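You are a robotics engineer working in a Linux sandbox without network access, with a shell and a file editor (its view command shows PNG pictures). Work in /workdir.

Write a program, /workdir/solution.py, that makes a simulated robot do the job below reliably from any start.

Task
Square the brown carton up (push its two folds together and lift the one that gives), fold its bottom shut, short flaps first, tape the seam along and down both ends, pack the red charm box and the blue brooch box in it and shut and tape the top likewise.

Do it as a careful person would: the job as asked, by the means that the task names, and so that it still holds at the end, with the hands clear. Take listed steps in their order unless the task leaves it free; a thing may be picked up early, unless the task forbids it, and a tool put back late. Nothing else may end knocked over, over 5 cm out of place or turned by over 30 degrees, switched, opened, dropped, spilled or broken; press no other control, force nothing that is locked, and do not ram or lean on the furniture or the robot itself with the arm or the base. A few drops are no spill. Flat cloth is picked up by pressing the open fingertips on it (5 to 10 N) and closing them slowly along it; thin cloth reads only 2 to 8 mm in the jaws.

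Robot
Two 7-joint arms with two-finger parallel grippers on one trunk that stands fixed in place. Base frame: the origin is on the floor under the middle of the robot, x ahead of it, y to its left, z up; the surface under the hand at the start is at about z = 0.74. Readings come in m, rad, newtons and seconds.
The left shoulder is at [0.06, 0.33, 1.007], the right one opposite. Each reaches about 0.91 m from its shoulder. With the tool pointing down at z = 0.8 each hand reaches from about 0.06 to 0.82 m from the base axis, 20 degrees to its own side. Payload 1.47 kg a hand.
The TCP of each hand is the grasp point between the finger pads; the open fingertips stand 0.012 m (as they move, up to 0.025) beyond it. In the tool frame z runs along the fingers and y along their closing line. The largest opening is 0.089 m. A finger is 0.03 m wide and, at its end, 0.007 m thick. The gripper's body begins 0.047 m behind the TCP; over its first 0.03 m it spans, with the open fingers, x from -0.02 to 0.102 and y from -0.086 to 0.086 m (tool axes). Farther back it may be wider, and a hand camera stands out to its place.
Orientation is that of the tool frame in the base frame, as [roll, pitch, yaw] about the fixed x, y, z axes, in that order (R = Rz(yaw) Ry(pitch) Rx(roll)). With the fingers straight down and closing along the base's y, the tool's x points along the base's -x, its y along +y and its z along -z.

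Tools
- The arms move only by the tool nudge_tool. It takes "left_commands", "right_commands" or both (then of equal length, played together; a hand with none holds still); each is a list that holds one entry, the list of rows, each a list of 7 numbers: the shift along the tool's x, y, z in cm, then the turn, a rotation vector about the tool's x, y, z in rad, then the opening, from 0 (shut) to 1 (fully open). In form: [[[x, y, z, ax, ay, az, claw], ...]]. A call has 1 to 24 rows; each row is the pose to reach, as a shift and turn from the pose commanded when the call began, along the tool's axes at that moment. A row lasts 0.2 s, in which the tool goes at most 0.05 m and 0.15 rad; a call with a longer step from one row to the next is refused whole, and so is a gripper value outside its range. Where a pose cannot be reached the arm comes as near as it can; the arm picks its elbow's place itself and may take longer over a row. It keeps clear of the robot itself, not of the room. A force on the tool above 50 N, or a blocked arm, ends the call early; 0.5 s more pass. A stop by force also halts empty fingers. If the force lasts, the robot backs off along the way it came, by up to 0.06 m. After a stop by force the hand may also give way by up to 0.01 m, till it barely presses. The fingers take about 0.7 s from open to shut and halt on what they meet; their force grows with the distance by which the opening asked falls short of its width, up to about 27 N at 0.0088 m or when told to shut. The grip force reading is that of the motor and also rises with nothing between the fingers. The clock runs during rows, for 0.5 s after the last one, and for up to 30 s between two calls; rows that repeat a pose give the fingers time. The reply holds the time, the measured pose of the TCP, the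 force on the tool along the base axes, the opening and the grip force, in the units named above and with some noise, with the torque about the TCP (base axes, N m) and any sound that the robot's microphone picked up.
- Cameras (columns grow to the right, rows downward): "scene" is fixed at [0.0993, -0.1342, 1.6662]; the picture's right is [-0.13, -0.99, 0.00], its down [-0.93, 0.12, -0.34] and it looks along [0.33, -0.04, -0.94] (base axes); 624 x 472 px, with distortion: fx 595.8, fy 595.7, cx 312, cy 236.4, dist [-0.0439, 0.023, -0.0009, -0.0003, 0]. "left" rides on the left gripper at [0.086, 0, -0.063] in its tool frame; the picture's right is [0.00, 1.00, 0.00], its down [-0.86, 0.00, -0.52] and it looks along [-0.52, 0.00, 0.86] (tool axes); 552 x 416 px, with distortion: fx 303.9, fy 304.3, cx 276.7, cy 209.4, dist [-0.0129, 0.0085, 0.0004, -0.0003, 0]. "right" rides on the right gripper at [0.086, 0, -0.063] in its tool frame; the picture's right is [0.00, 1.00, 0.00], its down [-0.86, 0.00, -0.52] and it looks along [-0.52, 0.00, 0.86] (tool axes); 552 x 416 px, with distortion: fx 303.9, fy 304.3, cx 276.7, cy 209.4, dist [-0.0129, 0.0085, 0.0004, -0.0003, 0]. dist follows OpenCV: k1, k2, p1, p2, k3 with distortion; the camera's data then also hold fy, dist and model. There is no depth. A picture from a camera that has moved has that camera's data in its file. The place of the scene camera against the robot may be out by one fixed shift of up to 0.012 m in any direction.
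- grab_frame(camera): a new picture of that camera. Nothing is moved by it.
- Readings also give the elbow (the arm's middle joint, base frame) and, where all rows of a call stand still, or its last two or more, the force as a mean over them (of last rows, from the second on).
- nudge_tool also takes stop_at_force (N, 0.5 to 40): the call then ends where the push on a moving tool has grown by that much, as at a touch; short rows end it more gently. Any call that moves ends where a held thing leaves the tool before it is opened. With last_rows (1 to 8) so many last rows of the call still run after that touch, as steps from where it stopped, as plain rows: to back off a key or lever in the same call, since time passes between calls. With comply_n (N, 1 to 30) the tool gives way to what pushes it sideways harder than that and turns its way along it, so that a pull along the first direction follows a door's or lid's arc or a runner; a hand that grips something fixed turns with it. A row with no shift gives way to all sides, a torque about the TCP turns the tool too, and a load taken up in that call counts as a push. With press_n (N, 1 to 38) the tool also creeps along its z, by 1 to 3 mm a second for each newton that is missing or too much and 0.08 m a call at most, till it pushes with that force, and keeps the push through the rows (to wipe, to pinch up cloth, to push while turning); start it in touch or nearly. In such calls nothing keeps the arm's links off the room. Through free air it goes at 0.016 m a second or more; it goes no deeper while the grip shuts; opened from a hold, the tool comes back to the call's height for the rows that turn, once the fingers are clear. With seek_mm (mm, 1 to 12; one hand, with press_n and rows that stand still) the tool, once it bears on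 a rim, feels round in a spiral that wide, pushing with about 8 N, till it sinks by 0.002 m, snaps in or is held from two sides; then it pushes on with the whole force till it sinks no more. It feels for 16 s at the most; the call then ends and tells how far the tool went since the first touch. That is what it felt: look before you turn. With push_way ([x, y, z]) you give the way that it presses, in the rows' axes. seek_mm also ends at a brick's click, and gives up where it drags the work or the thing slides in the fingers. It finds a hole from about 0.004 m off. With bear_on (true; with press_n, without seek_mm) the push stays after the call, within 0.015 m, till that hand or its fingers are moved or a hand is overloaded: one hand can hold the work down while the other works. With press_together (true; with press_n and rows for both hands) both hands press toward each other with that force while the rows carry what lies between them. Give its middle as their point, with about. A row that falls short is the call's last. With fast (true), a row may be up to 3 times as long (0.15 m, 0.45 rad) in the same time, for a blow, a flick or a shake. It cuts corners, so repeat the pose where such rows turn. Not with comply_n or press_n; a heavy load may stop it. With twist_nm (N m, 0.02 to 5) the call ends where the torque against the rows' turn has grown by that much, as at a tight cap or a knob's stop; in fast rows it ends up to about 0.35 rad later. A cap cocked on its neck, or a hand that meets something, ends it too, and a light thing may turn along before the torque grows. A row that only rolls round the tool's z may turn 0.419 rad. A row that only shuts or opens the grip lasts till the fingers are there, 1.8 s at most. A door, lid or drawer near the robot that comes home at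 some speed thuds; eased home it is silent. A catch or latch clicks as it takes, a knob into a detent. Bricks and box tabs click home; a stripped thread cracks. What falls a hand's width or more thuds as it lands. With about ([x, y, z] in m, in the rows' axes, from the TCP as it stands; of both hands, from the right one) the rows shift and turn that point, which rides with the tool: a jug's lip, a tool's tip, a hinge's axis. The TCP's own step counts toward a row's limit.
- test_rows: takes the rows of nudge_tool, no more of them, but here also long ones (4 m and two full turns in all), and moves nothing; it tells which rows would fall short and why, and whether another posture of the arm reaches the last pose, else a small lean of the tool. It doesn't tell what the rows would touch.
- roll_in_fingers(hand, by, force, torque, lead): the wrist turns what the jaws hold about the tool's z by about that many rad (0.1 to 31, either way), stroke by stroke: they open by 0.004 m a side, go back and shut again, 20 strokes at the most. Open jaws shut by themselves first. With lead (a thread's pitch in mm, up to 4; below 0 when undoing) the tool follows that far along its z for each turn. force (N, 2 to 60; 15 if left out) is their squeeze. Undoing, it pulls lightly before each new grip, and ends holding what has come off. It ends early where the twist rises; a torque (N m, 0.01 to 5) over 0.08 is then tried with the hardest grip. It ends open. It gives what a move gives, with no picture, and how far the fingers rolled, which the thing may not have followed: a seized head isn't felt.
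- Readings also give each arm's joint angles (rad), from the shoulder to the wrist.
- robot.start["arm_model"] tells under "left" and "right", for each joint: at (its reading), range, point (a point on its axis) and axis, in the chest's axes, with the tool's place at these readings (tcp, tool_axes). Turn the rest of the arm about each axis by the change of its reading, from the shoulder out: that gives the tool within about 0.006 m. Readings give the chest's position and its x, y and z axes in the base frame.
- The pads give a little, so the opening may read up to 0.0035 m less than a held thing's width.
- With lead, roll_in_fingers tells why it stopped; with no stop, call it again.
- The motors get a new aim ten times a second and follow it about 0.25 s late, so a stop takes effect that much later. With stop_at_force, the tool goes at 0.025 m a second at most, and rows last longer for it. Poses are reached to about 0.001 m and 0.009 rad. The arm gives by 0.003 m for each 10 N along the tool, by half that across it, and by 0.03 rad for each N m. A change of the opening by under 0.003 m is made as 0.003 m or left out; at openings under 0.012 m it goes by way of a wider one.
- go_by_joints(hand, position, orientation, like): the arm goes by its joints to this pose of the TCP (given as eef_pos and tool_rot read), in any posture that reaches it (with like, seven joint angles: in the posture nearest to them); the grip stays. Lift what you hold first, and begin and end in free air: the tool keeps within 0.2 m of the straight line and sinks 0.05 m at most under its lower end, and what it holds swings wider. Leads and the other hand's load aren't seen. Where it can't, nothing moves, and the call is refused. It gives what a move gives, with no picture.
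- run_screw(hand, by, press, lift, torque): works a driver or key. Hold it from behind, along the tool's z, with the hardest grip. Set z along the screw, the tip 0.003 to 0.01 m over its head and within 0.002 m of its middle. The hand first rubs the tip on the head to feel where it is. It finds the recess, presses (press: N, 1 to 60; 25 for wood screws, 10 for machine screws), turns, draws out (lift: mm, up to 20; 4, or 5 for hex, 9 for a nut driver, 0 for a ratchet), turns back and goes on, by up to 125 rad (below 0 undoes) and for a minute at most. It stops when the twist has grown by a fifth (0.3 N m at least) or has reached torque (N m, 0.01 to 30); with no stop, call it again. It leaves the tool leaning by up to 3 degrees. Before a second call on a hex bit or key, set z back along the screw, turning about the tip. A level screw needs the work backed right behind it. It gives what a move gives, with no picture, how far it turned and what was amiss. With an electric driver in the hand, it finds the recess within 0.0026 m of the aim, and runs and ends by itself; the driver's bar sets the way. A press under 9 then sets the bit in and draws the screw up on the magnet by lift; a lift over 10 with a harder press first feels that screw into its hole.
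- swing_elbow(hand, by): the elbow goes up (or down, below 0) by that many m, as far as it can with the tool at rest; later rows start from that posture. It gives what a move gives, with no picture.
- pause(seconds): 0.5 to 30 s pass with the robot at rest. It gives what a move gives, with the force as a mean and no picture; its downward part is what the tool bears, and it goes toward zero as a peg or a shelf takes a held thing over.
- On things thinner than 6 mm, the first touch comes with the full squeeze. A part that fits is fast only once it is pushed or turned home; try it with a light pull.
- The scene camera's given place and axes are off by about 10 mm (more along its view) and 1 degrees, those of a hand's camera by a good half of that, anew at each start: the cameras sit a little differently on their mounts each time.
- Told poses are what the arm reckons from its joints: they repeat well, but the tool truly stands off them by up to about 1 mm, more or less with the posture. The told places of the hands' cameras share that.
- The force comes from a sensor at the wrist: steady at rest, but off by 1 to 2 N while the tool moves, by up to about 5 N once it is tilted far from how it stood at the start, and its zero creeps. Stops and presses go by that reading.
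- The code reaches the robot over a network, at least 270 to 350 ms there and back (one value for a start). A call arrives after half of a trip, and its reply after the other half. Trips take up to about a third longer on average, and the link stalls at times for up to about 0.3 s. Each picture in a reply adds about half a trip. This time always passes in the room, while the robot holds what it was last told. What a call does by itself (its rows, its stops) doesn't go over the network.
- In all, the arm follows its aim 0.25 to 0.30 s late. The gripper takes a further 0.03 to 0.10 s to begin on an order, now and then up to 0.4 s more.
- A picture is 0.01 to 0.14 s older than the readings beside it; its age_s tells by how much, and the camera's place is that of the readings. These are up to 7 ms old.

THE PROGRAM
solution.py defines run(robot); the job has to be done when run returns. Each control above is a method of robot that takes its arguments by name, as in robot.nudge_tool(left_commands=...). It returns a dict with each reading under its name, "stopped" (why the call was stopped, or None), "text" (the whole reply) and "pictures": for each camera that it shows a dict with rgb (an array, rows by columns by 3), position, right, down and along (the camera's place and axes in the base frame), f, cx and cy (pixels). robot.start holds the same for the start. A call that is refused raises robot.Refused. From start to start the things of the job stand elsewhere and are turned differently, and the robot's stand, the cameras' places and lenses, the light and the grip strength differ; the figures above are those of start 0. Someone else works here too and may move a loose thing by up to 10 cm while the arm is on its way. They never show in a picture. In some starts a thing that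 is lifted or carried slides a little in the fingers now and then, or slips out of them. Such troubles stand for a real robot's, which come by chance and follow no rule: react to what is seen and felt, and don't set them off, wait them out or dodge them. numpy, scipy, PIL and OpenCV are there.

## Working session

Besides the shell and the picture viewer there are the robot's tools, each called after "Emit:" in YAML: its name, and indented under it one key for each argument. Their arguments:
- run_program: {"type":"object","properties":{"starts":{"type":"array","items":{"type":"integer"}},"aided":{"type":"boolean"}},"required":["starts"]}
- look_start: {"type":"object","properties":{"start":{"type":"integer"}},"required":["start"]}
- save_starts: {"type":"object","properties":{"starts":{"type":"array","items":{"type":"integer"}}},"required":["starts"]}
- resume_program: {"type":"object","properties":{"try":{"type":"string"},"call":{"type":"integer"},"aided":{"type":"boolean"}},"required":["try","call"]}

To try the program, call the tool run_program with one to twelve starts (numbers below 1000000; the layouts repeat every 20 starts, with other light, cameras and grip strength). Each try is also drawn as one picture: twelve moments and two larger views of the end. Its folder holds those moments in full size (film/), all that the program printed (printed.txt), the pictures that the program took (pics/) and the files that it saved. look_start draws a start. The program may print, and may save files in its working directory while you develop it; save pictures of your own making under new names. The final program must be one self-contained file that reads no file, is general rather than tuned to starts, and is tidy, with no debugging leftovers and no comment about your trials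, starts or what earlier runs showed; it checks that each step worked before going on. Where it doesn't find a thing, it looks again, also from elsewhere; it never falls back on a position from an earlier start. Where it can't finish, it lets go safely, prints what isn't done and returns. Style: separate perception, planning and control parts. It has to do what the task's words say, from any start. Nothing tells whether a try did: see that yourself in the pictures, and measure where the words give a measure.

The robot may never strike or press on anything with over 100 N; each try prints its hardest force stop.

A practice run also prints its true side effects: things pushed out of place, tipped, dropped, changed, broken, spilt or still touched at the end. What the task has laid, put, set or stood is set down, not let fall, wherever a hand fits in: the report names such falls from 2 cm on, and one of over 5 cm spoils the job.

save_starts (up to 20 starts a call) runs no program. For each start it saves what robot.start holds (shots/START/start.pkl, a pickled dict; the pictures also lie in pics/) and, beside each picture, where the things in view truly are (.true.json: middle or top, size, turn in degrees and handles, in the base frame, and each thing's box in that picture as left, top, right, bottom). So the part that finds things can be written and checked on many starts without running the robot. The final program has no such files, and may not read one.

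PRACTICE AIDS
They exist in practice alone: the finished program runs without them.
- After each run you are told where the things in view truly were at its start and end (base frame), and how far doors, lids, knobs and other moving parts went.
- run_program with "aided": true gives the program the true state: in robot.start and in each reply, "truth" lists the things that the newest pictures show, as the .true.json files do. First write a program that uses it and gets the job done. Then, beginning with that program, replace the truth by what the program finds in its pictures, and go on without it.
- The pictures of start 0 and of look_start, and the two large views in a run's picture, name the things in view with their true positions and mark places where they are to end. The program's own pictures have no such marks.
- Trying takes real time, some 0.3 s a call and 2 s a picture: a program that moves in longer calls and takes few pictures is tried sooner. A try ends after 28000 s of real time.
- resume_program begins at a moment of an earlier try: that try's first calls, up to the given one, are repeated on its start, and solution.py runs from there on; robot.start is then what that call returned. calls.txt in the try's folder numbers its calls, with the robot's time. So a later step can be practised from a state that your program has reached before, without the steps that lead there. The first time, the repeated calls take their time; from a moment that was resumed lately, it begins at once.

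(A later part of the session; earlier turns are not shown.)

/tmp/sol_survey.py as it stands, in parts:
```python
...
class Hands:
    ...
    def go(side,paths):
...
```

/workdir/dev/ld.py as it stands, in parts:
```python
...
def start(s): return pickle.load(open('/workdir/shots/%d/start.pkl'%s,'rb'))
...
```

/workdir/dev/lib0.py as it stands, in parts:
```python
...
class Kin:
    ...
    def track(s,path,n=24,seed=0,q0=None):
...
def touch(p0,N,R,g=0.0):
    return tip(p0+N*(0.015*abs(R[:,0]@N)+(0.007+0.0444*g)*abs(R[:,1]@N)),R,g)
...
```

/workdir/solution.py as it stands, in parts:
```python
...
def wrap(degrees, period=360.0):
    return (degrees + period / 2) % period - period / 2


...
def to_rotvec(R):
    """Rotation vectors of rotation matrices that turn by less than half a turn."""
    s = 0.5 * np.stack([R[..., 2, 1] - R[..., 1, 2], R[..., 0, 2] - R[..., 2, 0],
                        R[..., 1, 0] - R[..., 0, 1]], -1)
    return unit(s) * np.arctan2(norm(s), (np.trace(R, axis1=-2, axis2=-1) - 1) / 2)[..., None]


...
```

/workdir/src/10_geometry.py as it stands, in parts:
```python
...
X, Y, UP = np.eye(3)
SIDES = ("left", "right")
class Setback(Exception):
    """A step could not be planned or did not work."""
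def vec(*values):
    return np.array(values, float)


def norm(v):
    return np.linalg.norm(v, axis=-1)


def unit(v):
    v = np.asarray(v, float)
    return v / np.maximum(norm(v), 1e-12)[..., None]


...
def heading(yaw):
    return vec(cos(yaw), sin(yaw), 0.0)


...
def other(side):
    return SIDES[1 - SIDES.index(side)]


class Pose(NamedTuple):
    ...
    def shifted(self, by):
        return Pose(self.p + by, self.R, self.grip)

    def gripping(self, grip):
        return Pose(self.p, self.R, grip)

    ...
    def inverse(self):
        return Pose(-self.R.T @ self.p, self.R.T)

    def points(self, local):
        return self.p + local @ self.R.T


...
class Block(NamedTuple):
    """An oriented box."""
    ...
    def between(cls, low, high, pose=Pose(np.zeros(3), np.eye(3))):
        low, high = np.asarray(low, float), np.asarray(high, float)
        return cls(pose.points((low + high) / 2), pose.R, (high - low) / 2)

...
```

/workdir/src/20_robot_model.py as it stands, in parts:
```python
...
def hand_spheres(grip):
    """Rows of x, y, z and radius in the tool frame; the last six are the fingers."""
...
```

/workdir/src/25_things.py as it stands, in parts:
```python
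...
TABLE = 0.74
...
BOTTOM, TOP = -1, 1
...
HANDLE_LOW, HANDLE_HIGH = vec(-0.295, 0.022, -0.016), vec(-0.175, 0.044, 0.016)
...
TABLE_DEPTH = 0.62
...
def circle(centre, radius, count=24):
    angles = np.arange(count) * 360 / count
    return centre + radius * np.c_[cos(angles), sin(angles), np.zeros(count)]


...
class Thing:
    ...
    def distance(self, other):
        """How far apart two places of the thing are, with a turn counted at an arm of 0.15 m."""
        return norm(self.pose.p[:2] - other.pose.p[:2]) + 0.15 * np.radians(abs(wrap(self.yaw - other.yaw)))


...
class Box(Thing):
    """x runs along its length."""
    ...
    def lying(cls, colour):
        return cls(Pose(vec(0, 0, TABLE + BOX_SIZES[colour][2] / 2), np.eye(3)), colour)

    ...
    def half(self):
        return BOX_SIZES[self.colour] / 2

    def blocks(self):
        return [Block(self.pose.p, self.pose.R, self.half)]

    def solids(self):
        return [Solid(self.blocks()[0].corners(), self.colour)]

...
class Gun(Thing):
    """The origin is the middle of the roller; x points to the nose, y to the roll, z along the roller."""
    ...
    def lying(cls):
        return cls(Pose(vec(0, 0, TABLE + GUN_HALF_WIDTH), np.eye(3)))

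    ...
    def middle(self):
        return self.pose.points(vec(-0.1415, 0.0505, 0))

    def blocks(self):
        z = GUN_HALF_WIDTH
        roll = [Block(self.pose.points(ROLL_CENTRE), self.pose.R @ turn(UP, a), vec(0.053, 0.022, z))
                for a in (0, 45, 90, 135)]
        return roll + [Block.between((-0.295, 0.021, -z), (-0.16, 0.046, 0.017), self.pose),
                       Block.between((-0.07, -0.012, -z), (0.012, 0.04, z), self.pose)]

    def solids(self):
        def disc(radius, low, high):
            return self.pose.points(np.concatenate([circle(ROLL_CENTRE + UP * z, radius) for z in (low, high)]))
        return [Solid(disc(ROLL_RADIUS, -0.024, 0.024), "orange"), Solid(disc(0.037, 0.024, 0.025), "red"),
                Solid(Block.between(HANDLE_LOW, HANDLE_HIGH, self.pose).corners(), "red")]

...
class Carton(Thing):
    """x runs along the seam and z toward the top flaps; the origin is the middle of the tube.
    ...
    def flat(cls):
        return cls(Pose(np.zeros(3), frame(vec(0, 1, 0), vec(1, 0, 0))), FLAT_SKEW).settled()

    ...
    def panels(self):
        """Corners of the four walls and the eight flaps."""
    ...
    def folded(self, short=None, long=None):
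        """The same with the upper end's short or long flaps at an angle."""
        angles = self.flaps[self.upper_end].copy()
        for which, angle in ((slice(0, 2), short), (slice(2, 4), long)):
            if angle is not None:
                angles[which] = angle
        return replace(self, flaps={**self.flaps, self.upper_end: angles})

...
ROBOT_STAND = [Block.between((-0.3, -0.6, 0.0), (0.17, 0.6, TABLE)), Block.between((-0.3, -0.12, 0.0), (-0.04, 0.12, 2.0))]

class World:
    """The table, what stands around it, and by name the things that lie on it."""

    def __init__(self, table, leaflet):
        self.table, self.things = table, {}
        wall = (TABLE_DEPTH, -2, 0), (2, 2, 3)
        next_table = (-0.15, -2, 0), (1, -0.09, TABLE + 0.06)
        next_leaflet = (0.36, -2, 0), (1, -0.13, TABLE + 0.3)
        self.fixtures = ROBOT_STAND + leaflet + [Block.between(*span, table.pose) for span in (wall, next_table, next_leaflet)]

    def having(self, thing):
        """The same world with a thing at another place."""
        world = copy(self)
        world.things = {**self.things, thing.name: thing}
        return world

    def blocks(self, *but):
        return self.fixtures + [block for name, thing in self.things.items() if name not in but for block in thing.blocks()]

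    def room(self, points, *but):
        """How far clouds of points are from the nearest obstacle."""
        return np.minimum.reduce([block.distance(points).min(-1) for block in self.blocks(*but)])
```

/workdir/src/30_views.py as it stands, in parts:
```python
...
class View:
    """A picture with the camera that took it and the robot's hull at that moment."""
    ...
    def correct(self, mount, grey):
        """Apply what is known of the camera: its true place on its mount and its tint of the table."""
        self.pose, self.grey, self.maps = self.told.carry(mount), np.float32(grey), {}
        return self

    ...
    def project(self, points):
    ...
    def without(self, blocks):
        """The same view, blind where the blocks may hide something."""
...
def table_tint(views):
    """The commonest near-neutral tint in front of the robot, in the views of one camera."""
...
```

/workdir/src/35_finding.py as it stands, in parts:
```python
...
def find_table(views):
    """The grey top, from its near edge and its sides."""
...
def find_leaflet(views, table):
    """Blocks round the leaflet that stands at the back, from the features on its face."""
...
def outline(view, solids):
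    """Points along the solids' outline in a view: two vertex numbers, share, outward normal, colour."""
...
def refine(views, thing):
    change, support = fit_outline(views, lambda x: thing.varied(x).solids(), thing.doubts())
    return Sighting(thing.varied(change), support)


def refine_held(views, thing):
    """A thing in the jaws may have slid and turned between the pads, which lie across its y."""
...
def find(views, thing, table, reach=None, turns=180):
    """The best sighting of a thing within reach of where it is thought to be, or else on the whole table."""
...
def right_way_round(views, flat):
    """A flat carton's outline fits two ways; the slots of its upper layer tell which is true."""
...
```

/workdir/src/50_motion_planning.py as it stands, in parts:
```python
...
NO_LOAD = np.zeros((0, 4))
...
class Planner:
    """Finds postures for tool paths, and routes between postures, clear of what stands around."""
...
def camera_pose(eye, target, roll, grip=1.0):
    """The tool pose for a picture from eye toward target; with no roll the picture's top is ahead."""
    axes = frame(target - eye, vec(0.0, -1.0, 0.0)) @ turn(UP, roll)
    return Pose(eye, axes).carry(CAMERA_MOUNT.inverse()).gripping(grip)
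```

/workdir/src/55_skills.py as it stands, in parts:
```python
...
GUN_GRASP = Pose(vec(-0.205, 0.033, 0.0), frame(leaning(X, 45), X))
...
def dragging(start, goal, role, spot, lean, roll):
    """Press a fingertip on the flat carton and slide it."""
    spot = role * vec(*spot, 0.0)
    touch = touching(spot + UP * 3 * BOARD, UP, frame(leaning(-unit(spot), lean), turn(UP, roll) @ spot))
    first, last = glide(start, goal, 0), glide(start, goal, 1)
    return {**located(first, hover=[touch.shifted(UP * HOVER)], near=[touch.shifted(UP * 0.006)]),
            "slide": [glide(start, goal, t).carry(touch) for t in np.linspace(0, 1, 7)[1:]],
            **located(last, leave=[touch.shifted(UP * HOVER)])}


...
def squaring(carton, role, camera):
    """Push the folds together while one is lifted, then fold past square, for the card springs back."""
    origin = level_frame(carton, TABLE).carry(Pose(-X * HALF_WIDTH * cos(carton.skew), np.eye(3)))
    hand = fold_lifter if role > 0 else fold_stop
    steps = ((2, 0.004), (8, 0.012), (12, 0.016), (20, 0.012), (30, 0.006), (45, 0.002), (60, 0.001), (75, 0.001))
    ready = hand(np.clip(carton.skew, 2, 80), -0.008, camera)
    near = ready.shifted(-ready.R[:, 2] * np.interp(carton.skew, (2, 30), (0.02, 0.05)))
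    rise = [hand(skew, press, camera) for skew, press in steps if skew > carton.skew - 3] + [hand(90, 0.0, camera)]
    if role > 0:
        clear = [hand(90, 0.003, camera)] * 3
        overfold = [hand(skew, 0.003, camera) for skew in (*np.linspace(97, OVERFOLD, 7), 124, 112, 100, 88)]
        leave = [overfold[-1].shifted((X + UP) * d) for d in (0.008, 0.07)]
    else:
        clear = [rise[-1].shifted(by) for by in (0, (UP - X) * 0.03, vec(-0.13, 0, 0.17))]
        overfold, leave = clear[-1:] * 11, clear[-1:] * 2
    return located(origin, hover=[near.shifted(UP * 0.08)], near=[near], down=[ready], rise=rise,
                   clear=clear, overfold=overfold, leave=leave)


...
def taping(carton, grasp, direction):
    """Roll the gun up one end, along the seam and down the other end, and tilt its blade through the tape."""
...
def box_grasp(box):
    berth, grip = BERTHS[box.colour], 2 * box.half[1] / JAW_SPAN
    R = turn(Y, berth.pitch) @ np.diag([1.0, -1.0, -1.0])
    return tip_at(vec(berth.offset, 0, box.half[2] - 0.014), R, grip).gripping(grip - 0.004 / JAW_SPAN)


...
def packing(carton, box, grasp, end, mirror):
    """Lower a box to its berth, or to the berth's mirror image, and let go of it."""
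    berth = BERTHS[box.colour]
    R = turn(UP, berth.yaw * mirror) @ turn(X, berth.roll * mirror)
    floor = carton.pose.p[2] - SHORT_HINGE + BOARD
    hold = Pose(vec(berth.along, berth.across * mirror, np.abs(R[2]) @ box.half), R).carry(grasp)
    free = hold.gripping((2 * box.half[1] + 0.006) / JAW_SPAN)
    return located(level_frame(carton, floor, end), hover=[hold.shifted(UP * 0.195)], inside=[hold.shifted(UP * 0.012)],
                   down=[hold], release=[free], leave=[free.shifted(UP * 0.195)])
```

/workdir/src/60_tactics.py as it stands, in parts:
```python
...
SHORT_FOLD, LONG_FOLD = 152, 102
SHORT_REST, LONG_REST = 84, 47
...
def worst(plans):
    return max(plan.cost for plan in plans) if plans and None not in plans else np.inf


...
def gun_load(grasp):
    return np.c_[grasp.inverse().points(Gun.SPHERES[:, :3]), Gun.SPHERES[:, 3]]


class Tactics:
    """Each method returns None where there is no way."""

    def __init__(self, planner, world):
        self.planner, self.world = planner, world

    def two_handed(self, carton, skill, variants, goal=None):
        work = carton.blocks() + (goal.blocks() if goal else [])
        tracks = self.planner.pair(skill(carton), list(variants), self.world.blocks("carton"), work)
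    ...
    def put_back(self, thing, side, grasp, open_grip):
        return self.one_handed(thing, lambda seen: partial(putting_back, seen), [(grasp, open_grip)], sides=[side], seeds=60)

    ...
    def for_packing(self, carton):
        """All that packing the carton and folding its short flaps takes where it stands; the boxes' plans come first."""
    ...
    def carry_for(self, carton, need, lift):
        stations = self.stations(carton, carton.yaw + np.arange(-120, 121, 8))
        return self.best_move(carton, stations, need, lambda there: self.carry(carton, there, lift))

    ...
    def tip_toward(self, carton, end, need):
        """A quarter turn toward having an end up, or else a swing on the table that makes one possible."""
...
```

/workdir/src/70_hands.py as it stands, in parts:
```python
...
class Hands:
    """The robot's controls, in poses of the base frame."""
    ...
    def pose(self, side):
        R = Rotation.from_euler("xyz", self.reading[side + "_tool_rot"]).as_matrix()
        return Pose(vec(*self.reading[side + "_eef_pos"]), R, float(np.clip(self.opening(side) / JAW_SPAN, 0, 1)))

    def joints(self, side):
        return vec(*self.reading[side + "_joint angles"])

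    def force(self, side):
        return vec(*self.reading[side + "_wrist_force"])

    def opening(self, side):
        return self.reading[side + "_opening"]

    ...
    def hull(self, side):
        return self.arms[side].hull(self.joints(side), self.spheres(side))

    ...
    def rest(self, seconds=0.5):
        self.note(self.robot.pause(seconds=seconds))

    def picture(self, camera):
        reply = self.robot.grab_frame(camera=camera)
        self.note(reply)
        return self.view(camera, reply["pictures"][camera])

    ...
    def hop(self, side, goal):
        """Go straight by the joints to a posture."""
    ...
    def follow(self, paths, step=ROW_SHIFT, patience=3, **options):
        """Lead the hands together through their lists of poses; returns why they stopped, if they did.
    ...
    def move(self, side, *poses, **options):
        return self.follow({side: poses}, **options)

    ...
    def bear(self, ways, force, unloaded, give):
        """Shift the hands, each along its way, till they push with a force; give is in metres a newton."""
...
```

```bash
cd /workdir && cat > src/40_watching.py <<'E'
# ======================================================================================
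# Perception: keeping track
# ======================================================================================

ENOUGH_SUPPORT = {"carton": 0.6, "tape gun": 0.55, "red box": 0.4, "blue box": 0.4}


def believed(sighting):
    return sighting.support >= ENOUGH_SUPPORT[sighting.thing.name]


def best_of(sightings):
    return max(sightings, key=lambda sighting: sighting.support)


class Eyes:
    """Takes pictures and corrects them by what is known of each camera."""

    def __init__(self, hands):
        self.hands, self.mounts, self.greys = hands, {}, {}

    def calibrate(self, views):
        self.mounts = calibrate(views)
        for camera, mount in self.mounts.items():
            self.greys[camera] = table_tint([view.correct(mount, (0, 0)) for view in views if view.camera == camera])
        for view in views:
            self.corrected(view)

    def corrected(self, view):
        return view.correct(self.mounts[view.camera], self.greys[view.camera])

    def look(self, *cameras):
        return [self.corrected(self.hands.picture(camera)) for camera in cameras or ("scene", *SIDES)]


def first_world(views):
    """The table and all that is on it, from pictures alone."""
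    table = find_table(views)
    leaflet = table and find_leaflet(views, table)
    if not table:
        raise Setback("the table was not found")
    world = World(table, leaflet or [Block.between((0.34, 0, 0), (TABLE_DEPTH, table.width, TABLE + 0.28), table.pose)])
    for thing in (Carton.flat(), Box.lying("red"), Box.lying("blue"), Gun.lying()):
        sighting = find(views, thing, table)
        if not believed(sighting):
            raise Setback(f"the {thing.name} was not found")
        world.things[thing.name] = sighting.thing
    world.things["carton"] = right_way_round(views, world.things["carton"]).thing
    return world


def unhidden(views, world, thing):
    """The views, blind where the carton may hide another thing."""
    return views if thing.name == "carton" else [view.without(world.things["carton"].blocks()) for view in views]


def follow_up(views, world, guesses):
    """The best sighting of a thing that is in one of some states, where it is expected or else near there."""
    views = unhidden(views, world, guesses[0])
    best = best_of(refine(views, guess) for guess in guesses)
    if best.support < ENOUGH_SUPPORT[best.thing.name] + 0.15:
        best = best_of([best] + [find(views, guess, world.table, 0.13, 60) for guess in guesses])
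    return best
E
cat > src/75_mover.py <<'E'
class Mover:
    """Brings the arms through free air to where their work begins."""

    def __init__(self, hands, planner):
        self.hands, self.planner = hands, planner
        self.blocks = lambda: UNSEEN_ROOM
        self.middle = vec(0.5, -0.1, TABLE)
        self.allowed = {side: None for side in SIDES}
        self.standing_by = {}

    def routes(self, goals, order):
        hulls, routes = {side: self.hands.hull(side) for side in SIDES}, {}
        for side in order:
            (q, grip), load = goals[side], self.hands.load[side]
            hand = np.r_[hand_spheres(min(grip, self.hands.pose(side).grip)), load]
            routes[side] = self.planner.route(side, self.hands.joints(side), q, hand, self.blocks(),
                                              hulls[other(side)], self.allowed[side])
            if routes[side] is None:
                return None
            hulls[side] = self.hands.arms[side].hull(q, np.r_[hand_spheres(grip), load])
        return routes

    def reach(self, goals):
        """Go to postures and openings, given by side; tells whether there was a way."""
        routes = next(filter(None, (self.routes(goals, order) for order in itertools.permutations(goals))), {})
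        for side, route in routes.items():
            grip = goals[side][1]
            self.hands.grip(side, min(grip, self.hands.aim[side].grip))
            for q in route:
                stop = self.hands.hop(side, q)
                if stop:
                    raise Setback(f"the {side} arm did not get through: {stop}")
            self.hands.grip(side, grip)
        return bool(routes)

    def point_camera(self, side, eye, target, rolls=range(-180, 180, 30)):
        """Bring a hand's camera to a viewpoint; tells whether there was a way."""
        load, allowed = self.hands.load[side], self.allowed[side]
        grip = self.hands.aim[side].grip if len(load) else 1.0
        rolls = [(roll,) for roll in rolls if not allowed or allowed(camera_pose(eye, target, roll).R)]
        tracks = rolls and self.planner.tracks(side, lambda roll: {"hover": [camera_pose(eye, target, roll, grip)]}, rolls,
                                               self.blocks(), load=load, near=self.hands.joints(side), seeds=8)
        return any(self.reach({side: (track.q[0], grip)}) for track in tracks[:4])

    def stand_by(self, *sides):
        """Bring arms out of the way, to where their cameras overlook the table."""
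        def there(side):
            return side in self.standing_by and norm(self.hands.joints(side) - self.standing_by[side]) < 0.05

        for side in 2 * (sides or SIDES):
            out = self.hands.arms[side].mirror
            eyes = (vec(0.36, self.middle[1] + out * y, z) for y, z in ((0.42, 1.22), (0.46, 1.3), (0.36, 1.36)))
            if not there(side) and any(self.point_camera(side, eye, self.middle + UP * 0.08) for eye in eyes):
                self.standing_by[side] = self.hands.joints(side)
        if not all(map(there, sides or SIDES)):
            raise Setback("an arm found no way out")

    def begin(self, plan, thing):
        """Bring the hands of a plan to their first poses."""
        paths = plan.paths(thing)
        goals = {side: (track.q[0], paths[side]["hover"][0].grip) for side, track in plan.tracks.items()}
        if not self.reach(goals):
            raise Setback("there is no way to where the work begins")


E
cat > src/78_worker.py <<'E'
def adjusted(poses, planned, actual):
    """Poses with the same offset, in the tool's own axes, as an actual pose has from a planned one."""
    offset = planned.inverse().carry(actual)
    return [pose.carry(offset).gripping(pose.grip) for pose in poses]


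class Worker:
    """Plays the skills' paths, given by side and stage, and feels whether they take hold."""

    def __init__(self, hands):
        self.hands = hands

    def play(self, paths, *stages, step=0.02):
        stop = self.hands.follow({side: sum((path[stage] for stage in stages), []) for side, path in paths.items()}, step)
        if stop:
            raise Setback(stop)

    def forces(self, paths):
        self.hands.rest()
        return {side: self.hands.force(side) for side in paths}

    def press(self, paths, stage, ways, force, give, later=(), step=0.008):
        """Play a stage that ends in touch, set the push, and pass on to later stages how far that took the hands."""
        unloaded = self.forces(paths)
        self.play(paths, stage, step=step)
        if self.hands.bear(ways, force, unloaded, give) < 0.5 * force:
            raise Setback("the hand did not meet the carton")
        for side, path in paths.items():
            path.update({name: adjusted(path[name], path[stage][-1], self.hands.aim[side]) for name in later})

    def drag(self, paths):
        self.play(paths, "near")
        for side, path in paths.items():
            self.press({side: path}, "touch", {side: -UP}, 7.0, 0.0004, ["slide"], step=0.004)
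        self.play(paths, "slide", step=0.012)
        self.play(paths, "leave")

    def square(self, paths):
        self.play(paths, "near", "down")
        unloaded = self.forces(paths)
        self.play(paths, "pop", step=0.005)
        if min(norm(self.hands.force(side) - unloaded[side]) for side in paths) > 14:
            self.play(paths, "down", "near", "hover", step=0.01)
            raise Setback("the fold did not give")
        self.play(paths, "rise", step=0.01)
        self.play(paths, "clear")
        self.play(paths, "overfold", "leave", step=0.015)

    def tip(self, paths):
        self.play(paths, "near")
        ways = {side: unit(path["pinch"][0].p - path["near"][0].p) for side, path in paths.items()}
        self.press(paths, "pinch", ways, 9.0, 0.0006, ["turn", "down"], step=0.01)
        self.play(paths, "turn", step=0.025)
        self.play(paths, "down", "release", step=0.008)
        self.play(paths, "leave", step=0.03)

    def carry(self, paths):
        (side, path), = paths.items()
        self.play(paths, "near")
        self.hands.grip(side, 0.0)
        self.play(paths, "carry", step=0.015)
        self.play(paths, "down", step=0.008)
        self.hands.grip(side, path["release"][0].grip)
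        self.play(paths, "leave")

    def fold(self, paths):
        self.play(paths, "near")
        self.play(paths, "fold", "back", step=0.012)
        self.play(paths, "leave", step=0.03)

    def take(self, paths, width, load):
        (side, path), = paths.items()
        self.play(paths, "around", step=0.012)
        self.hands.grip(side, path["lift"][0].grip)
        if abs(self.hands.opening(side) - width + 0.001) > 0.0045:
            self.hands.grip(side, path["around"][0].grip)
            self.play(paths, "hover")
            raise Setback("the grip did not take hold")
        self.hands.load[side] = load
        self.play(paths, "lift", step=0.012)

    def set_down(self, paths):
        """Lower what is held till it stands, and let go."""
        (side, path), = paths.items()
        self.play(paths, "near")
        self.hands.move(side, path["down"][0].shifted(-UP * 0.006), step=0.004, stop_at_force=3.0)
        self.hands.load[side] = NO_LOAD
        self.hands.grip(side, path["release"][0].grip)
        self.play(paths, "leave", step=0.015)

    def hold_lid(self, paths, force):
        self.press(paths, "press", {"left": -UP}, force, 0.0005)

    def start_tape(self, paths):
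        path = paths["right"]
        self.play(paths, "near", step=0.012)
        self.press(paths, "stick", {"right": unit(path["stick"][0].p - path["near"][0].p)}, 4.5, 0.001, step=0.006)
        self.play(paths, "rise", step=0.006)

    def finish_tape(self, paths):
        self.play(paths, "corner", "down", step=0.006)
        self.hands.heard = ""
        self.play(paths, "cut", step=0.006)
        if "snap" not in self.hands.heard:
            raise Setback("the tape was not cut")
        self.play(paths, "leave", step=0.01)


E
cat > src/80_job.py <<'E'
# ======================================================================================
# The job
# ======================================================================================

ATTEMPTS = 4
EASY = 0.9


def gun_is_safe(tool_axes):
    """The palm props the gun only while the side that lay uppermost does not turn down."""
    return (tool_axes @ GUN_GRASP.R[2])[..., 2] > -0.3


class Job:
    """Each step looks, plans, acts and checks; if it raises Setback, it can be run again."""

    def __init__(self, robot):
        self.hands = Hands(robot)
        self.planner = Planner(self.hands.arms)
        self.eyes, self.mover, self.worker = Eyes(self.hands), Mover(self.hands, self.planner), Worker(self.hands)
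        self.world, self.gun_home, self.berth_way, self.surveys = None, None, None, 0
        self.views, self.held = [], {}

    @property
    def carton(self):
        return self.world.things["carton"]

    @property
    def tactics(self):
        return Tactics(self.planner, self.world)

    def adopt(self, world):
        self.world, self.mover.blocks = world, world.blocks
        self.mover.middle = world.table.pose.points(vec(0.2, world.table.width / 2, TABLE))

    def survey(self):
        """Look at the table from many places, which also tells how the cameras sit."""
        views, shift = [], 0.05 * heading(120 * self.surveys) * bool(self.surveys)
        self.surveys += 1
        self.mover.stand_by()
        for side in SIDES:
            out = self.hands.arms[side].mirror
            y = out * 0.25 - 0.1
            for eye, target, rolls in (((0.33, y, 1.2), (0.62, -0.12, TABLE), (150, 180, 210)),
                                       ((0.38, y - out * 0.22, 1.22), (0.62, out * 0.1 - 0.1, TABLE), (90, -90)),
                                       ((0.36, y - out * 0.05, 1.19), (0.7, -0.12, 0.8), (0,)),
                                       ((0.42, y, 1.28), (0.48, y - out * 0.06, TABLE), (0,))):
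                if self.mover.point_camera(side, eye + shift, vec(*target), rolls):
                    views.append(self.hands.picture(side))
            self.mover.stand_by(side)
        views += [self.hands.picture(camera) for camera in ("scene", *SIDES)]
        self.eyes.calibrate(views)
        self.adopt(first_world(views))
        self.views, self.gun_home = views, self.world.things["tape gun"]

    def review(self, *cartons):
        """Stand back and see where everything is, and which of some states the carton is in."""
        self.mover.stand_by()
        self.views = self.eyes.look()
        for name, thing in list(self.world.things.items()):
            guesses = cartons if name == "carton" and cartons else [thing]
            sighting = follow_up(self.views, self.world, guesses)
            if believed(sighting):
                self.world.things[name] = sighting.thing
            elif name == "carton":
                raise Setback("the carton is not where it was expected")

    def approach(self, name, planning):
        """Bring the hands over a thing that is still where it was seen; returns the plan and its paths."""
        for _ in range(ATTEMPTS):
            thing = self.world.things[name]
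            plan = planning(thing)
            if not plan:
                raise Setback(f"the {name} is out of the hands' reach")
            self.mover.begin(plan, thing)
            views = self.eyes.look("scene", *plan.tracks)
            sighting = refine(unhidden(views, self.world, thing), thing)
            if believed(sighting) and sighting.thing.distance(thing) < 0.01:
                thing = self.world.things[name] = refine(unhidden(views + self.views, self.world, thing), thing).thing
                paths = plan.paths(thing)
                self.worker.play(paths, "hover")
                return plan, paths
            self.review()
        raise Setback(f"the {name} does not keep still")

    def square(self):
        if self.carton.skew < 10 and worst([self.tactics.square(self.carton)]) > EASY:
            plan, paths = self.approach("carton", self.tactics.drag_to_square)
            self.worker.drag(paths)
            self.world.things["carton"] = plan.goal
            self.review()
        plan, paths = self.approach("carton", self.tactics.square)
        self.worker.square(paths)
        flat, self.world.things["carton"] = self.carton, plan.goal
        self.review(plan.goal, flat)
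        if self.carton.skew < 78:
            raise Setback("the carton is not square")

    def turn_up(self, end):
        def need(carton):
            return [self.tactics.fold_short(carton) if end == BOTTOM else self.tactics.carry(carton, carton, 0.02)]

        for _ in range(5):
            if self.carton.upper_end == end:
                return
            plan, paths = self.approach("carton", lambda carton: self.tactics.tip_toward(carton, end, need))
            self.worker.tip(paths)
            before, self.world.things["carton"] = self.carton, plan.goal
            self.review(plan.goal, before)
        raise Setback("the carton did not turn over")

    def make_room(self, need, lift):
        """Carry the carton to where what comes next is easy, unless it is so already."""
        if worst(need(self.carton)) > EASY:
            plan, paths = self.approach("carton", lambda carton: self.tactics.carry_for(carton, need, lift))
            self.worker.carry(paths)
            self.world.things["carton"] = plan.goal
            self.review()

    def fold_short(self):
        deepest = SHORT_FOLD if self.carton.upper_end == BOTTOM else 135
        self.worker.fold(self.approach("carton", lambda carton: self.tactics.fold_short(carton, deepest))[1])
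        before, self.world.things["carton"] = self.carton, self.carton.folded(short=SHORT_REST)
        self.review(self.carton, before)
        if min(self.carton.flaps[self.carton.upper_end][:2]) < 60:
            raise Setback("the short flaps did not stay down")

    def fold_long(self):
        self.make_room(self.tactics.for_taping, 0.02 if self.carton.upper_end == BOTTOM else 0.005)
        self.worker.fold(self.approach("carton", self.tactics.fold_long)[1])
        before, self.world.things["carton"] = self.carton, self.carton.folded(long=LONG_REST)
        self.review(self.carton, before)
        if min(self.carton.flaps[self.carton.upper_end][2:]) < 30:
            raise Setback("the long flaps did not fold")

    def take_gun(self):
        paths = self.approach("tape gun", self.tactics.take_gun)[1]
        self.worker.take(paths, HANDLE_HIGH[1] - HANDLE_LOW[1], gun_load(GUN_GRASP))
        self.held["right"] = self.world.things.pop("tape gun"), GUN_GRASP
        self.mover.allowed["right"] = gun_is_safe

    def check_grasp(self, side, views):
        """See how the thing in a hand sits there."""
        thing, grasp = self.held[side]
        tool = self.hands.pose(side)
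        sighting = refine_held(views, replace(thing, pose=tool.carry(grasp.inverse())))
        if believed(sighting):
            self.held[side] = thing, sighting.thing.pose.inverse().carry(tool).gripping(grasp.grip)
        return self.held[side][1]

    def tape(self):
        plans = self.tactics.tape(self.carton, self.held["right"][1])
        if not plans:
            raise Setback("the seam is out of the gun's reach")
        rolling, shut, steady = plans
        self.mover.begin(rolling, self.carton)
        self.views = self.eyes.look()
        grasp = self.check_grasp("right", self.views)

        def gun_paths():
            return {"right": taping(self.carton, grasp, *rolling.tracks["right"].choice)}

        hold = self.approach("carton", lambda carton: shut)[1]
        self.worker.hold_lid(hold, 12.0)
        self.world.things["carton"] = self.carton.folded(90, 90)
        self.worker.start_tape(gun_paths())
        self.worker.play(hold, "hover")
        self.mover.stand_by("left")
        self.worker.play(gun_paths(), "along", step=0.008)
        self.world.things["carton"] = refine(self.eyes.look("scene", "left"), self.carton).thing
        self.mover.begin(steady, self.carton)
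        hold = steady.paths(self.carton)
        self.worker.play(hold, "hover")
        self.worker.hold_lid(hold, 12.0)
        self.worker.finish_tape(gun_paths())
        self.worker.play(hold, "hover")
        self.review(self.carton, self.carton.folded(SHORT_REST, LONG_REST))
        if min(self.carton.flaps[self.carton.upper_end][2:]) < 78:
            raise Setback("the tape did not hold the flaps")

    def put_gun_back(self):
        plan = self.tactics.put_back(self.gun_home, "right", self.held["right"][1], 0.55)
        if not plan:
            raise Setback("the tape gun's place is out of reach")
        self.mover.begin(plan, self.gun_home)
        self.worker.set_down(plan.paths(self.gun_home))
        self.world.things["tape gun"], self.mover.allowed["right"] = self.gun_home, None
        del self.held["right"]
        self.review()

    def prepare_packing(self):
        self.make_room(self.tactics.for_packing, 0.02)
        plans = self.tactics.for_packing(self.carton)
        if worst(plans) == np.inf:
            raise Setback("the carton cannot be packed where it stands")
        self.berth_way, = (track.choice for track in plans[0].tracks.values())

    def pack(self, name):
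        box = self.world.things[name]
        plan, paths = self.approach(name, self.tactics.take_box)
        side, = paths
        grasp = box_grasp(box)
        self.worker.take(paths, 2 * box.half[1], box_load(box, grasp))
        self.held[side] = self.world.things.pop(name), grasp
        paths = self.approach("carton", lambda carton: self.tactics.pack(carton, box, grasp, side, [self.berth_way]))[1]
        self.worker.set_down(paths)
        del self.held[side]
        self.review()

    def steps(self):
        def closing(end):
            return [(f"fold the {end}'s short flaps", self.fold_short), (f"fold the {end}'s long flaps", self.fold_long),
                    ("take the tape gun", self.take_gun), (f"tape the {end}", self.tape),
                    ("put the tape gun back", self.put_gun_back)]

        return [("find the things", self.survey), ("square the carton up", self.square),
                ("turn its bottom up", partial(self.turn_up, BOTTOM)), *closing("bottom"),
                ("turn its top up", partial(self.turn_up, TOP)), ("set it ready for packing", self.prepare_packing),
                ("pack the red box", partial(self.pack, "red box")), ("pack the blue box", partial(self.pack, "blue box")),
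                *closing("top")]
E
python3 - <<'E'
def sub(f,a,b):
    s=open(f).read(); assert s.count(a)==1,(f,a,s.count(a)); open(f,'w').write(s.replace(a,b))
sub('/workdir/src/25_things.py','''class World:''','''UNSEEN_ROOM = ROBOT_STAND + [Block.between((0.2, -1.2, 0.0), (1.3, 1.2, 0.86)),
                             Block.between((0.57, -1.2, 0.0), (1.3, 1.2, 1.03))]


class World:''')
sub('/workdir/src/55_skills.py','''near=[touch.shifted(UP * 0.006)]),''','''near=[touch.shifted(UP * 0.012)], touch=[touch]),''')
sub('/workdir/src/55_skills.py','''    steps = ((2, 0.004), (8, 0.012), (12, 0.016), (20, 0.012), (30, 0.006), (45, 0.002), (60, 0.001), (75, 0.001))
''','''    steps = ((2, 0.004), (8, 0.012), (12, 0.016), (20, 0.012)), ((30, 0.006), (45, 0.002), (60, 0.001), (75, 0.001))
''')
sub('/workdir/src/55_skills.py','''    rise = [hand(skew, press, camera) for skew, press in steps if skew > carton.skew - 3] + [hand(90, 0.0, camera)]
''','''    pop, rise = ([hand(skew, press, camera) for skew, press in part if skew > carton.skew - 3] for part in steps)
    rise.append(hand(90, 0.0, camera))
''')
sub('/workdir/src/55_skills.py','''down=[ready], rise=rise,''','''down=[ready], pop=pop or [ready], rise=rise,''')
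sub('/workdir/src/55_skills.py','''inside=[hold.shifted(UP * 0.012)]''','''near=[hold.shifted(UP * 0.012)]''')
sub('/workdir/src/60_tactics.py','''class Tactics:''','''def box_load(box, grasp):
    centres = np.linspace(-1, 1, 4)[:, None] * X * (box.half[0] - box.half[1] / 2)
    return np.c_[grasp.inverse().points(centres), np.full(4, norm(box.half[1:]))]


class Tactics:''')
E
cat /tmp/oa /tmp/ob
```

```text
0 | drag 0.4@36,-27,-99 1s | sq 0.8@38,-20,-99 0s | tip 1.7@39,-18,-90 3s | short 0.42 | carry 0.4@39,-18,29 24s | tape 0.9 0.5 0.3 0.4 1.2 | tip 0.9@36,-30,-60 10s | tip 1.1@41,-24,-149 4s | carry 0.4@33,-18,170 12s | pack 0.6 0.6 0.6 0.3 0.5 | carry 0.4@35,-21,-133 25s | tape 0.6 0.6 0.3 0.5 1.2
10 | drag 0.4@49,-16,-100 6s | sq 0.9@51,-9,-100 0s | tip 0.7@45,-7,-90 4s | short 0.37 | carry 0.3@53,-10,150 12s | tape 1.3 1.1 0.4 0.8 0.6 | tip 1.2@51,-13,90 8s | tip 0.8@49,-16,0 3s | carry 0.2@47,-10,-16 7s | pack 0.5 0.5 0.3 0.6 0.5 | carry 0.2@52,-25,15 21s | tape 1.2 1.0 0.6 0.5 0.6
```

```bash
cd /workdir && cat > dev/harness.py <<'E'


# ---------------- dev harness ----------------
import pickle,base64,io,time,traceback,zlib
np.set_printoptions(precision=3,suppress=True,linewidth=200)
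G_=globals()
class Pk_(pickle.Pickler):
    def persistent_id(s,o):
        n=getattr(o,'__name__',None)
        return n if isinstance(n,str) and callable(o) and G_.get(n) is o and getattr(o,'__module__','')==G_['Pose'].__module__ else None
class Un_(pickle.Unpickler):
    def persistent_load(s,n): return G_[n]
def dumps_(o): b=io.BytesIO(); Pk_(b).dump(o); return b.getvalue()
def loads_(b): return Un_(io.BytesIO(b)).load()
class Proxy_:
    def __init__(s,r,n,extra): s.r=r; s.n=n; s.start={**extra,**r.start}; s.Refused=r.Refused; s.T={}; s.last=s.start; s.live={}
    def __getattr__(s,k):
        def f(**a):
            s.n+=1
            rep=getattr(s.r,k)(**a); s.last=rep
            t=rep.get('truth') or []; s.live={x['name']:x for x in (t['things'] if isinstance(t,dict) else t)}; s.T.update(s.live)
            h=[l for l in rep['text'].split('\n') if l.startswith('heard')]
            if rep['stopped'] or (h and 'rip' not in h[0]): print('   #%d %s'%(s.n,k),(rep['stopped'] or '')[:70],*h)
            return rep
        return f
def angles_(T):
    g=lambda n:'%.0f'%T['brown carton '+n]['now'] if 'brown carton '+n in T else '?'
    return 'skew %s/%s B %s T %s'%(g('left wall'),g('right wall'),*(','.join(g('%s %s flap'%(w,e)) for w in ('left','right','front','back')) for e in ('bottom','top')))
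def err_(th,T):
    n={'carton':'brown carton','red box':'red charm box','blue box':'blue brooch box','tape gun':'red tape gun'}[th.name]
    if n not in T: return '?'
    c=vec(*T[n]['centre'])
    if th.name=='carton':
        w=th.panels()[[6,9]].mean(1); p=w[norm(w-c).argmin()]; dy=wrap(th.yaw-T[n]['yaw'],90)
    elif th.name=='tape gun': p=th.middle; dy=wrap(th.yaw-T[n]['yaw'])
    else: p=th.pose.p; dy=wrap(th.yaw-T[n]['yaw']+90,180)
    return '%.0f,%.0f,%.0f/%.1f'%(*(p-c)*1000,dy)
def desc_(c): return '%.0f,%.0f,%.0f sk%.0f %s'%(*c.pose.p[:2]*1000,c.yaw,c.skew,','.join('%.0f'%a for a in c.flaps[c.upper_end]) if c.upper_end else '')
def save_(job,k):
    s=dict(k=k,n=job.hands.robot.n,job={a:getattr(job,a) for a in vars(job) if a not in('hands','planner','eyes','mover','worker','views')},
           hands={a:getattr(job.hands,a) for a in('aim','load')},eyes={a:getattr(job.eyes,a) for a in('mounts','greys')},
           mover={a:getattr(job.mover,a) for a in('allowed','standing_by')},random=job.planner.random,
           extra={a:job.hands.robot.start[a] for a in('arm_model','chest position','chest axes')})
    open('state_%02d.pkl'%k,'wb').write(dumps_(s))
def spy_(job,R):
    view0=job.hands.view; log=[]
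    def view(camera,pic):
        hulls=[job.hands.arms[s].hull(job.hands.joints(s),hand_spheres(job.hands.pose(s).grip)) for s in SIDES]
        d={**pic,'rgb':cv2.imencode('.png',np.asarray(pic['rgb'],np.uint8))[1]}
        rec=dict(n=R.n,camera=camera,pic=d,spheres=np.concatenate([np.c_[c,r] for c,r in hulls]),T=dict(R.live),world=job.world,held=job.held,tools={s:job.hands.pose(s) for s in SIDES},mounts=job.eyes.mounts,greys=job.eyes.greys)
        open('v%04d.pkl'%R.n,'wb').write(dumps_(rec)); return view0(camera,pic)
    job.hands.view=view
    def wrapg(name,fmt):
        f=G_[name]
        def g(*a,**k):
            r=f(*a,**k); m=fmt(r,*a,**k)
            if m: print('   #%d'%R.n,m)
            return r
        G_[name]=g
    def seen(r,*a,**k):
        if r.thing.name=='carton': return 'see %s s%.2f err %s | %s'%(desc_(r.thing),r.support,err_(r.thing,R.T),angles_(R.T) if R.T else '')
        if r.support<ENOUGH_SUPPORT[r.thing.name]+0.1 or r.thing.distance(a[2][0])>0.006: return 'see %s s%.2f err %s'%(r.thing.name,r.support,err_(r.thing,R.T))
    wrapg('follow_up',seen)
    wrapg('refine_held',lambda r,v,th:'held %s s%.2f d %s %s err %s'%(th.name,r.support,(th.pose.inverse().carry(r.thing.pose).p*1000).round(0),np.degrees(to_rotvec(th.pose.R.T@r.thing.pose.R)).round(1),err_(r.thing,R.T)))
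    ap=job.approach
    def approach(name,planning):
        t0=time.time(); plan,paths=ap(name,planning); th=job.world.things[name]
        print('   #%d at %s cost %.2f %s err %s %s'%(R.n,name,plan.cost,{s[0]:t.choice for s,t in plan.tracks.items() if len(str(t.choice))<50},err_(th,R.T),'-> '+desc_(plan.goal) if plan.goal else '')); return plan,paths
    job.approach=approach
    if VERB_:
        pl=job.worker.play
        def play(paths,*st,**k):
            try: return pl(paths,*st,**k)
            finally:
                H=job.hands
                if st[-1] in VERB_: print('     #%d %s'%(R.n,st[-1]),*('%s F%s e%s o%.1f'%(s[0],H.force(s).round(1),((H.pose(s).p-H.aim[s].p)*1000).round(0),H.opening(s)*1000) for s in paths),angles_(R.T) if R.T else '')
        job.worker.play=play
def run(robot):
    S=loads_(zlib.decompress(base64.b64decode(STATE_))) if STATE_ else None
    R=Proxy_(robot,S['n'] if S else 0,S['extra'] if S else {}); job=Job(R); k0=0
    if S:
        k0=S['k']; vars(job).update(S['job']); vars(job.hands).update(S['hands']); vars(job.eyes).update(S['eyes']); vars(job.mover).update(S['mover']); job.planner.random=S['random']; job.adopt(job.world)
    spy_(job,R); t0=time.time()
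    if 'EXP_' in G_: return EXP_(job,R)
    for k,(name,step) in enumerate(job.steps()):
        if k<k0: continue
        if k: save_(job,k)
        if k>=END_: break
        print('[%d] %s #%d t=%.0f real %.0f'%(k,name,R.n,R.last['clock'],time.time()-t0))
        try:
            if hasattr(job,'attempt') and RETRY_:
                if not job.attempt(name,step): break
            else: step()
        except Exception as e:
            print('FAIL #%d'%R.n,repr(e) if isinstance(e,Setback) else traceback.format_exc()[-900:]); break
    print('end #%d t=%.0f real %.0f'%(R.n,R.last['clock'],time.time()-t0))
E
cat > dev/mk.py <<'E'
# usage: mk.py [from=run:k] [end=k] [verb=a,b] [exp=file] [retry=1]
import sys,glob,base64,zlib,pickletools
a=dict(x.split('=') for x in sys.argv[1:]); st=''
src=''.join(open(f).read() for f in sorted(glob.glob('/workdir/src/[1-8]*.py')))+open('/workdir/dev/harness.py').read()
if 'from' in a:
    r,k=a['from'].split(':'); d=glob.glob('/workdir/runs/%s*'%r)[0]; b=open(glob.glob(d+'/**/state_%02d.pkl'%int(k),recursive=True)[0],'rb').read(); st=base64.b64encode(zlib.compress(b)).decode()
    g={'__name__':'__main__'}; exec(src,g); print('resume',d.split('/')[-1],'call',g['loads_'](b)['n'])
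src+='STATE_=%r\nEND_=%s\nVERB_=%r\nRETRY_=%s\n'%(st,a.get('end',99),a['verb'].split(',') if 'verb' in a else [],a.get('retry',0))
if 'exp' in a: src+=open(a['exp']).read()
open('/workdir/solution.py','w').write(src); compile(src,'s','exec')
E
python3 dev/mk.py end=4 verb=pop,rise,overfold,pinch,turn,touch,slide,back; cat /tmp/oa /tmp/ob
```

```text
0 | drag 0.4@36,-27,-99 1s | sq 0.8@38,-20,-99 0s | tip 1.7@39,-18,-90 3s | short 0.42 | carry 0.4@39,-18,29 24s | tape 0.9 0.5 0.3 0.4 1.2 | tip 0.9@36,-30,-60 10s | tip 1.1@41,-24,-149 4s | carry 0.4@33,-18,170 12s | pack 0.6 0.6 0.6 0.3 0.5 | carry 0.4@35,-21,-133 25s | tape 0.6 0.6 0.3 0.5 1.2
1 | drag 0.4@56,-20,-109 9s | sq 0.6@59,-14,-109 0s | tip 0.8@53,-6,-80 8s | short 0.37 | carry 0.4@59,-8,-16 14s | tape 1.1 0.5 0.4 0.5 0.6 | tip 1.0@58,-14,-90 5s | tip 1.1@53,-24,-170 4s | carry 0.3@49,-12,94 10s | pack 0.6 0.5 0.4 0.2 0.4 | carry 0.3@61,-14,-17 13s | tape 1.3 0.6 0.5 0.9 0.6
10 | drag 0.4@49,-16,-100 6s | sq 0.9@51,-9,-100 0s | tip 0.7@45,-7,-90 4s | short 0.37 | carry 0.3@53,-10,150 12s | tape 1.3 1.1 0.4 0.8 0.6 | tip 1.2@51,-13,90 8s | tip 0.8@49,-16,0 3s | carry 0.2@47,-10,-16 7s | pack 0.5 0.5 0.3 0.6 0.5 | carry 0.2@52,-25,15 21s | tape 1.2 1.0 0.6 0.5 0.6
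11 | drag 0.3@50,-7,-90 10s | sq 0.5@50,0,-90 0s | tip 0.6@45,-2,-90 5s | short 0.35 | carry 0.4@49,4,174 13s | tape 1.1 0.3 0.2 0.2 0.6 | tip 0.8@51,4,90 12s | tip 0.9@51,4,0 4s | carry 0.4@52,-7,-119 12s | pack 0.5 0.4 0.4 0.3 0.5 | carry 0.3@51,4,-176 16s | tape 1.4 0.3 0.2 0.3 0.6
12 | drag NONE
```

Emit:
run_program:
  starts: [0]
  aided: true

```text
start 0: the program crashed; ended at 78 s after 51 calls; force stops 0; side effects: none; picture: runs/033_start0/film.png
truly, at the start (base frame, m): brown carton middle [0.413, -0.212, 0.742], turned -109.0 degrees; red charm box middle [0.511, 0.015, 0.755], turned 173.0 degrees; brown carton inside top [0.371, -0.198, 0.818], turned -109.0 degrees; blue brooch box middle [0.338, -0.003, 0.757], turned 3.0 degrees; red tape gun middle [0.385, -0.55, 0.769], turned 1.0 degrees; brown carton right top flap middle [0.435, -0.41, 0.744], turned to -0.0 degrees (shut 90.0, open 0.0); brown carton back top flap middle [0.449, -0.383, 0.751], turned to 0.0 degrees (shut 90.0, open 0.0); brown carton back wall middle [0.365, -0.354, 0.751], turned to 178.0 degrees (shut 90.0, open 0.0); brown carton back bottom flap middle [0.281, -0.326, 0.751], turned to 0.0 degrees (shut 90.0, open 0.0); brown carton front top flap middle [0.497, -0.241, 0.742], turned to 0.0 degrees (shut 90.0, open 0.0); brown carton left bottom flap middle [0.342, -0.156, 0.748], turned to 0.0 degrees (shut 90.0, open 0.0); brown carton left top flap middle [0.503, -0.211, 0.748], turned to 0.0 degrees (shut 90.0, open 0.0); carton leaflet middle [0.668, -0.22, 0.873], turned -88.0 degrees; brown carton left wall middle [0.423, -0.184, 0.748], turned to 2.0 degrees (shut 90.0, open 0.0); brown carton front bottom flap middle [0.329,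 -0.184, 0.742], turned to 0.0 degrees (shut 90.0, open 0.0)
truly, at the end (base frame, m): brown carton middle [0.413, -0.212, 0.742], turned -109.0 degrees; red charm box middle [0.511, 0.015, 0.755], turned 173.0 degrees; brown carton inside top [0.371, -0.198, 0.818], turned -109.0 degrees; blue brooch box middle [0.338, -0.003, 0.757], turned 3.0 degrees; red tape gun middle [0.385, -0.55, 0.769], turned 1.0 degrees; brown carton back wall middle [0.365, -0.354, 0.751], turned to 178.0 degrees (shut 90.0, open 0.0); brown carton back top flap middle [0.449, -0.383, 0.751], turned to 0.0 degrees (shut 90.0, open 0.0)
truly, parts that move: brown carton right top flap turns from 90 (shut) to 0 (open) degrees: -0 at the start, -0 to -0 on the way, -0 at the end; brown carton back top flap turns from 90 (shut) to 0 (open) degrees: 0 at the start, 0 to 0 on the way, 0 at the end; brown carton back wall turns from 90 (shut) to 0 (open) degrees: 178 at the start, 178 to 178 on the way, 178 at the end; brown carton back bottom flap turns from 90 (shut) to 0 (open) degrees: 0 at the start, 0 to 0 on the way, 0 at the end; brown carton front top flap turns from 90 (shut) to 0 (open) degrees: 0 at the start, 0 to 0 on the way, 0 at the end; brown carton left bottom flap turns from 90 (shut) to 0 (open) degrees: 0 at the start, 0 to 0 on the way, 0 at the end; brown carton left top flap turns from 90 (shut) to 0 (open) degrees: 0 at the start, 0 to 0 on the way, 0 at the end; brown carton left wall turns from 90 (shut) to 0 (open) degrees: 2 at the start, 2 to 2 on the way, 2 at the end
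[0] find the things #0 t=0 real 0
Traceback (most recent call last):
  File "solution.py", line 2229, in run
    if k: save_(job,k)
          ~~~~~^^^^^^^
  File "solution.py", line 2186, in save_
    open('state_%02d.pkl'%k,'wb').write(dumps_(s))
                                        ~~~~~~^^^
  File "solution.py", line 2155, in dumps_
    def dumps_(o): b=io.BytesIO(); Pk_(b).dump(o); return b.getvalue()
                                   ~~~~~~~~~~~^^^
AttributeError: Can't get local object 'spy_.<locals>.approach'
```

```bash
cd /workdir && sed -i "s/if a not in('hands','planner','eyes','mover','worker','views')/if a not in('hands','planner','eyes','mover','worker','views','approach')/" dev/harness.py && python3 dev/mk.py end=4 verb=pop,rise,overfold,pinch,turn,touch,slide,back; ls runs/033_start0; cat > dev/pt.py <<'E'
exec(open('/workdir/dev/ld.py').read()); exec(open('/workdir/dev/harness.py').read().split('def run(robot)')[0])
def state(r,k): return loads_(open(glob.glob('/workdir/runs/%s*/**/state_%02d.pkl'%(r,k),recursive=True)[0],'rb').read())
def rec(r,n):
    d=loads_(open(glob.glob('/workdir/runs/%s*/**/v%04d.pkl'%(r,n),recursive=True)[0],'rb').read())
    v=View(d['camera'],{**d['pic'],'rgb':cv2.imdecode(d['pic']['rgb'],1)},d['spheres'])
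    if d['mounts']: v.correct(d['mounts'][v.camera],d['greys'][v.camera])
    d['view']=v; return d
def draw(v,*things,col=(0,255,0)):
    im=v.rgb.copy()
    for th in things:
        S=th.solids(); V=np.concatenate([s.vertices for s in S]); a,b,sh,n,c=outline(v,S)
        for p in v.project(V[a]*(1-sh)+V[b]*sh): cv2.circle(im,(int(p[0]+.5),int(p[1]+.5)),1,col,-1)
    return im
E
```

```text
calls.txt
film
film.png
pics
printed.txt
solution.py
state_01.pkl
v0014.pkl
v0018.pkl
v0023.pkl
v0027.pkl
v0032.pkl
v0038.pkl
v0042.pkl
v0046.pkl
v0049.pkl
v0050.pkl
v0051.pkl
```

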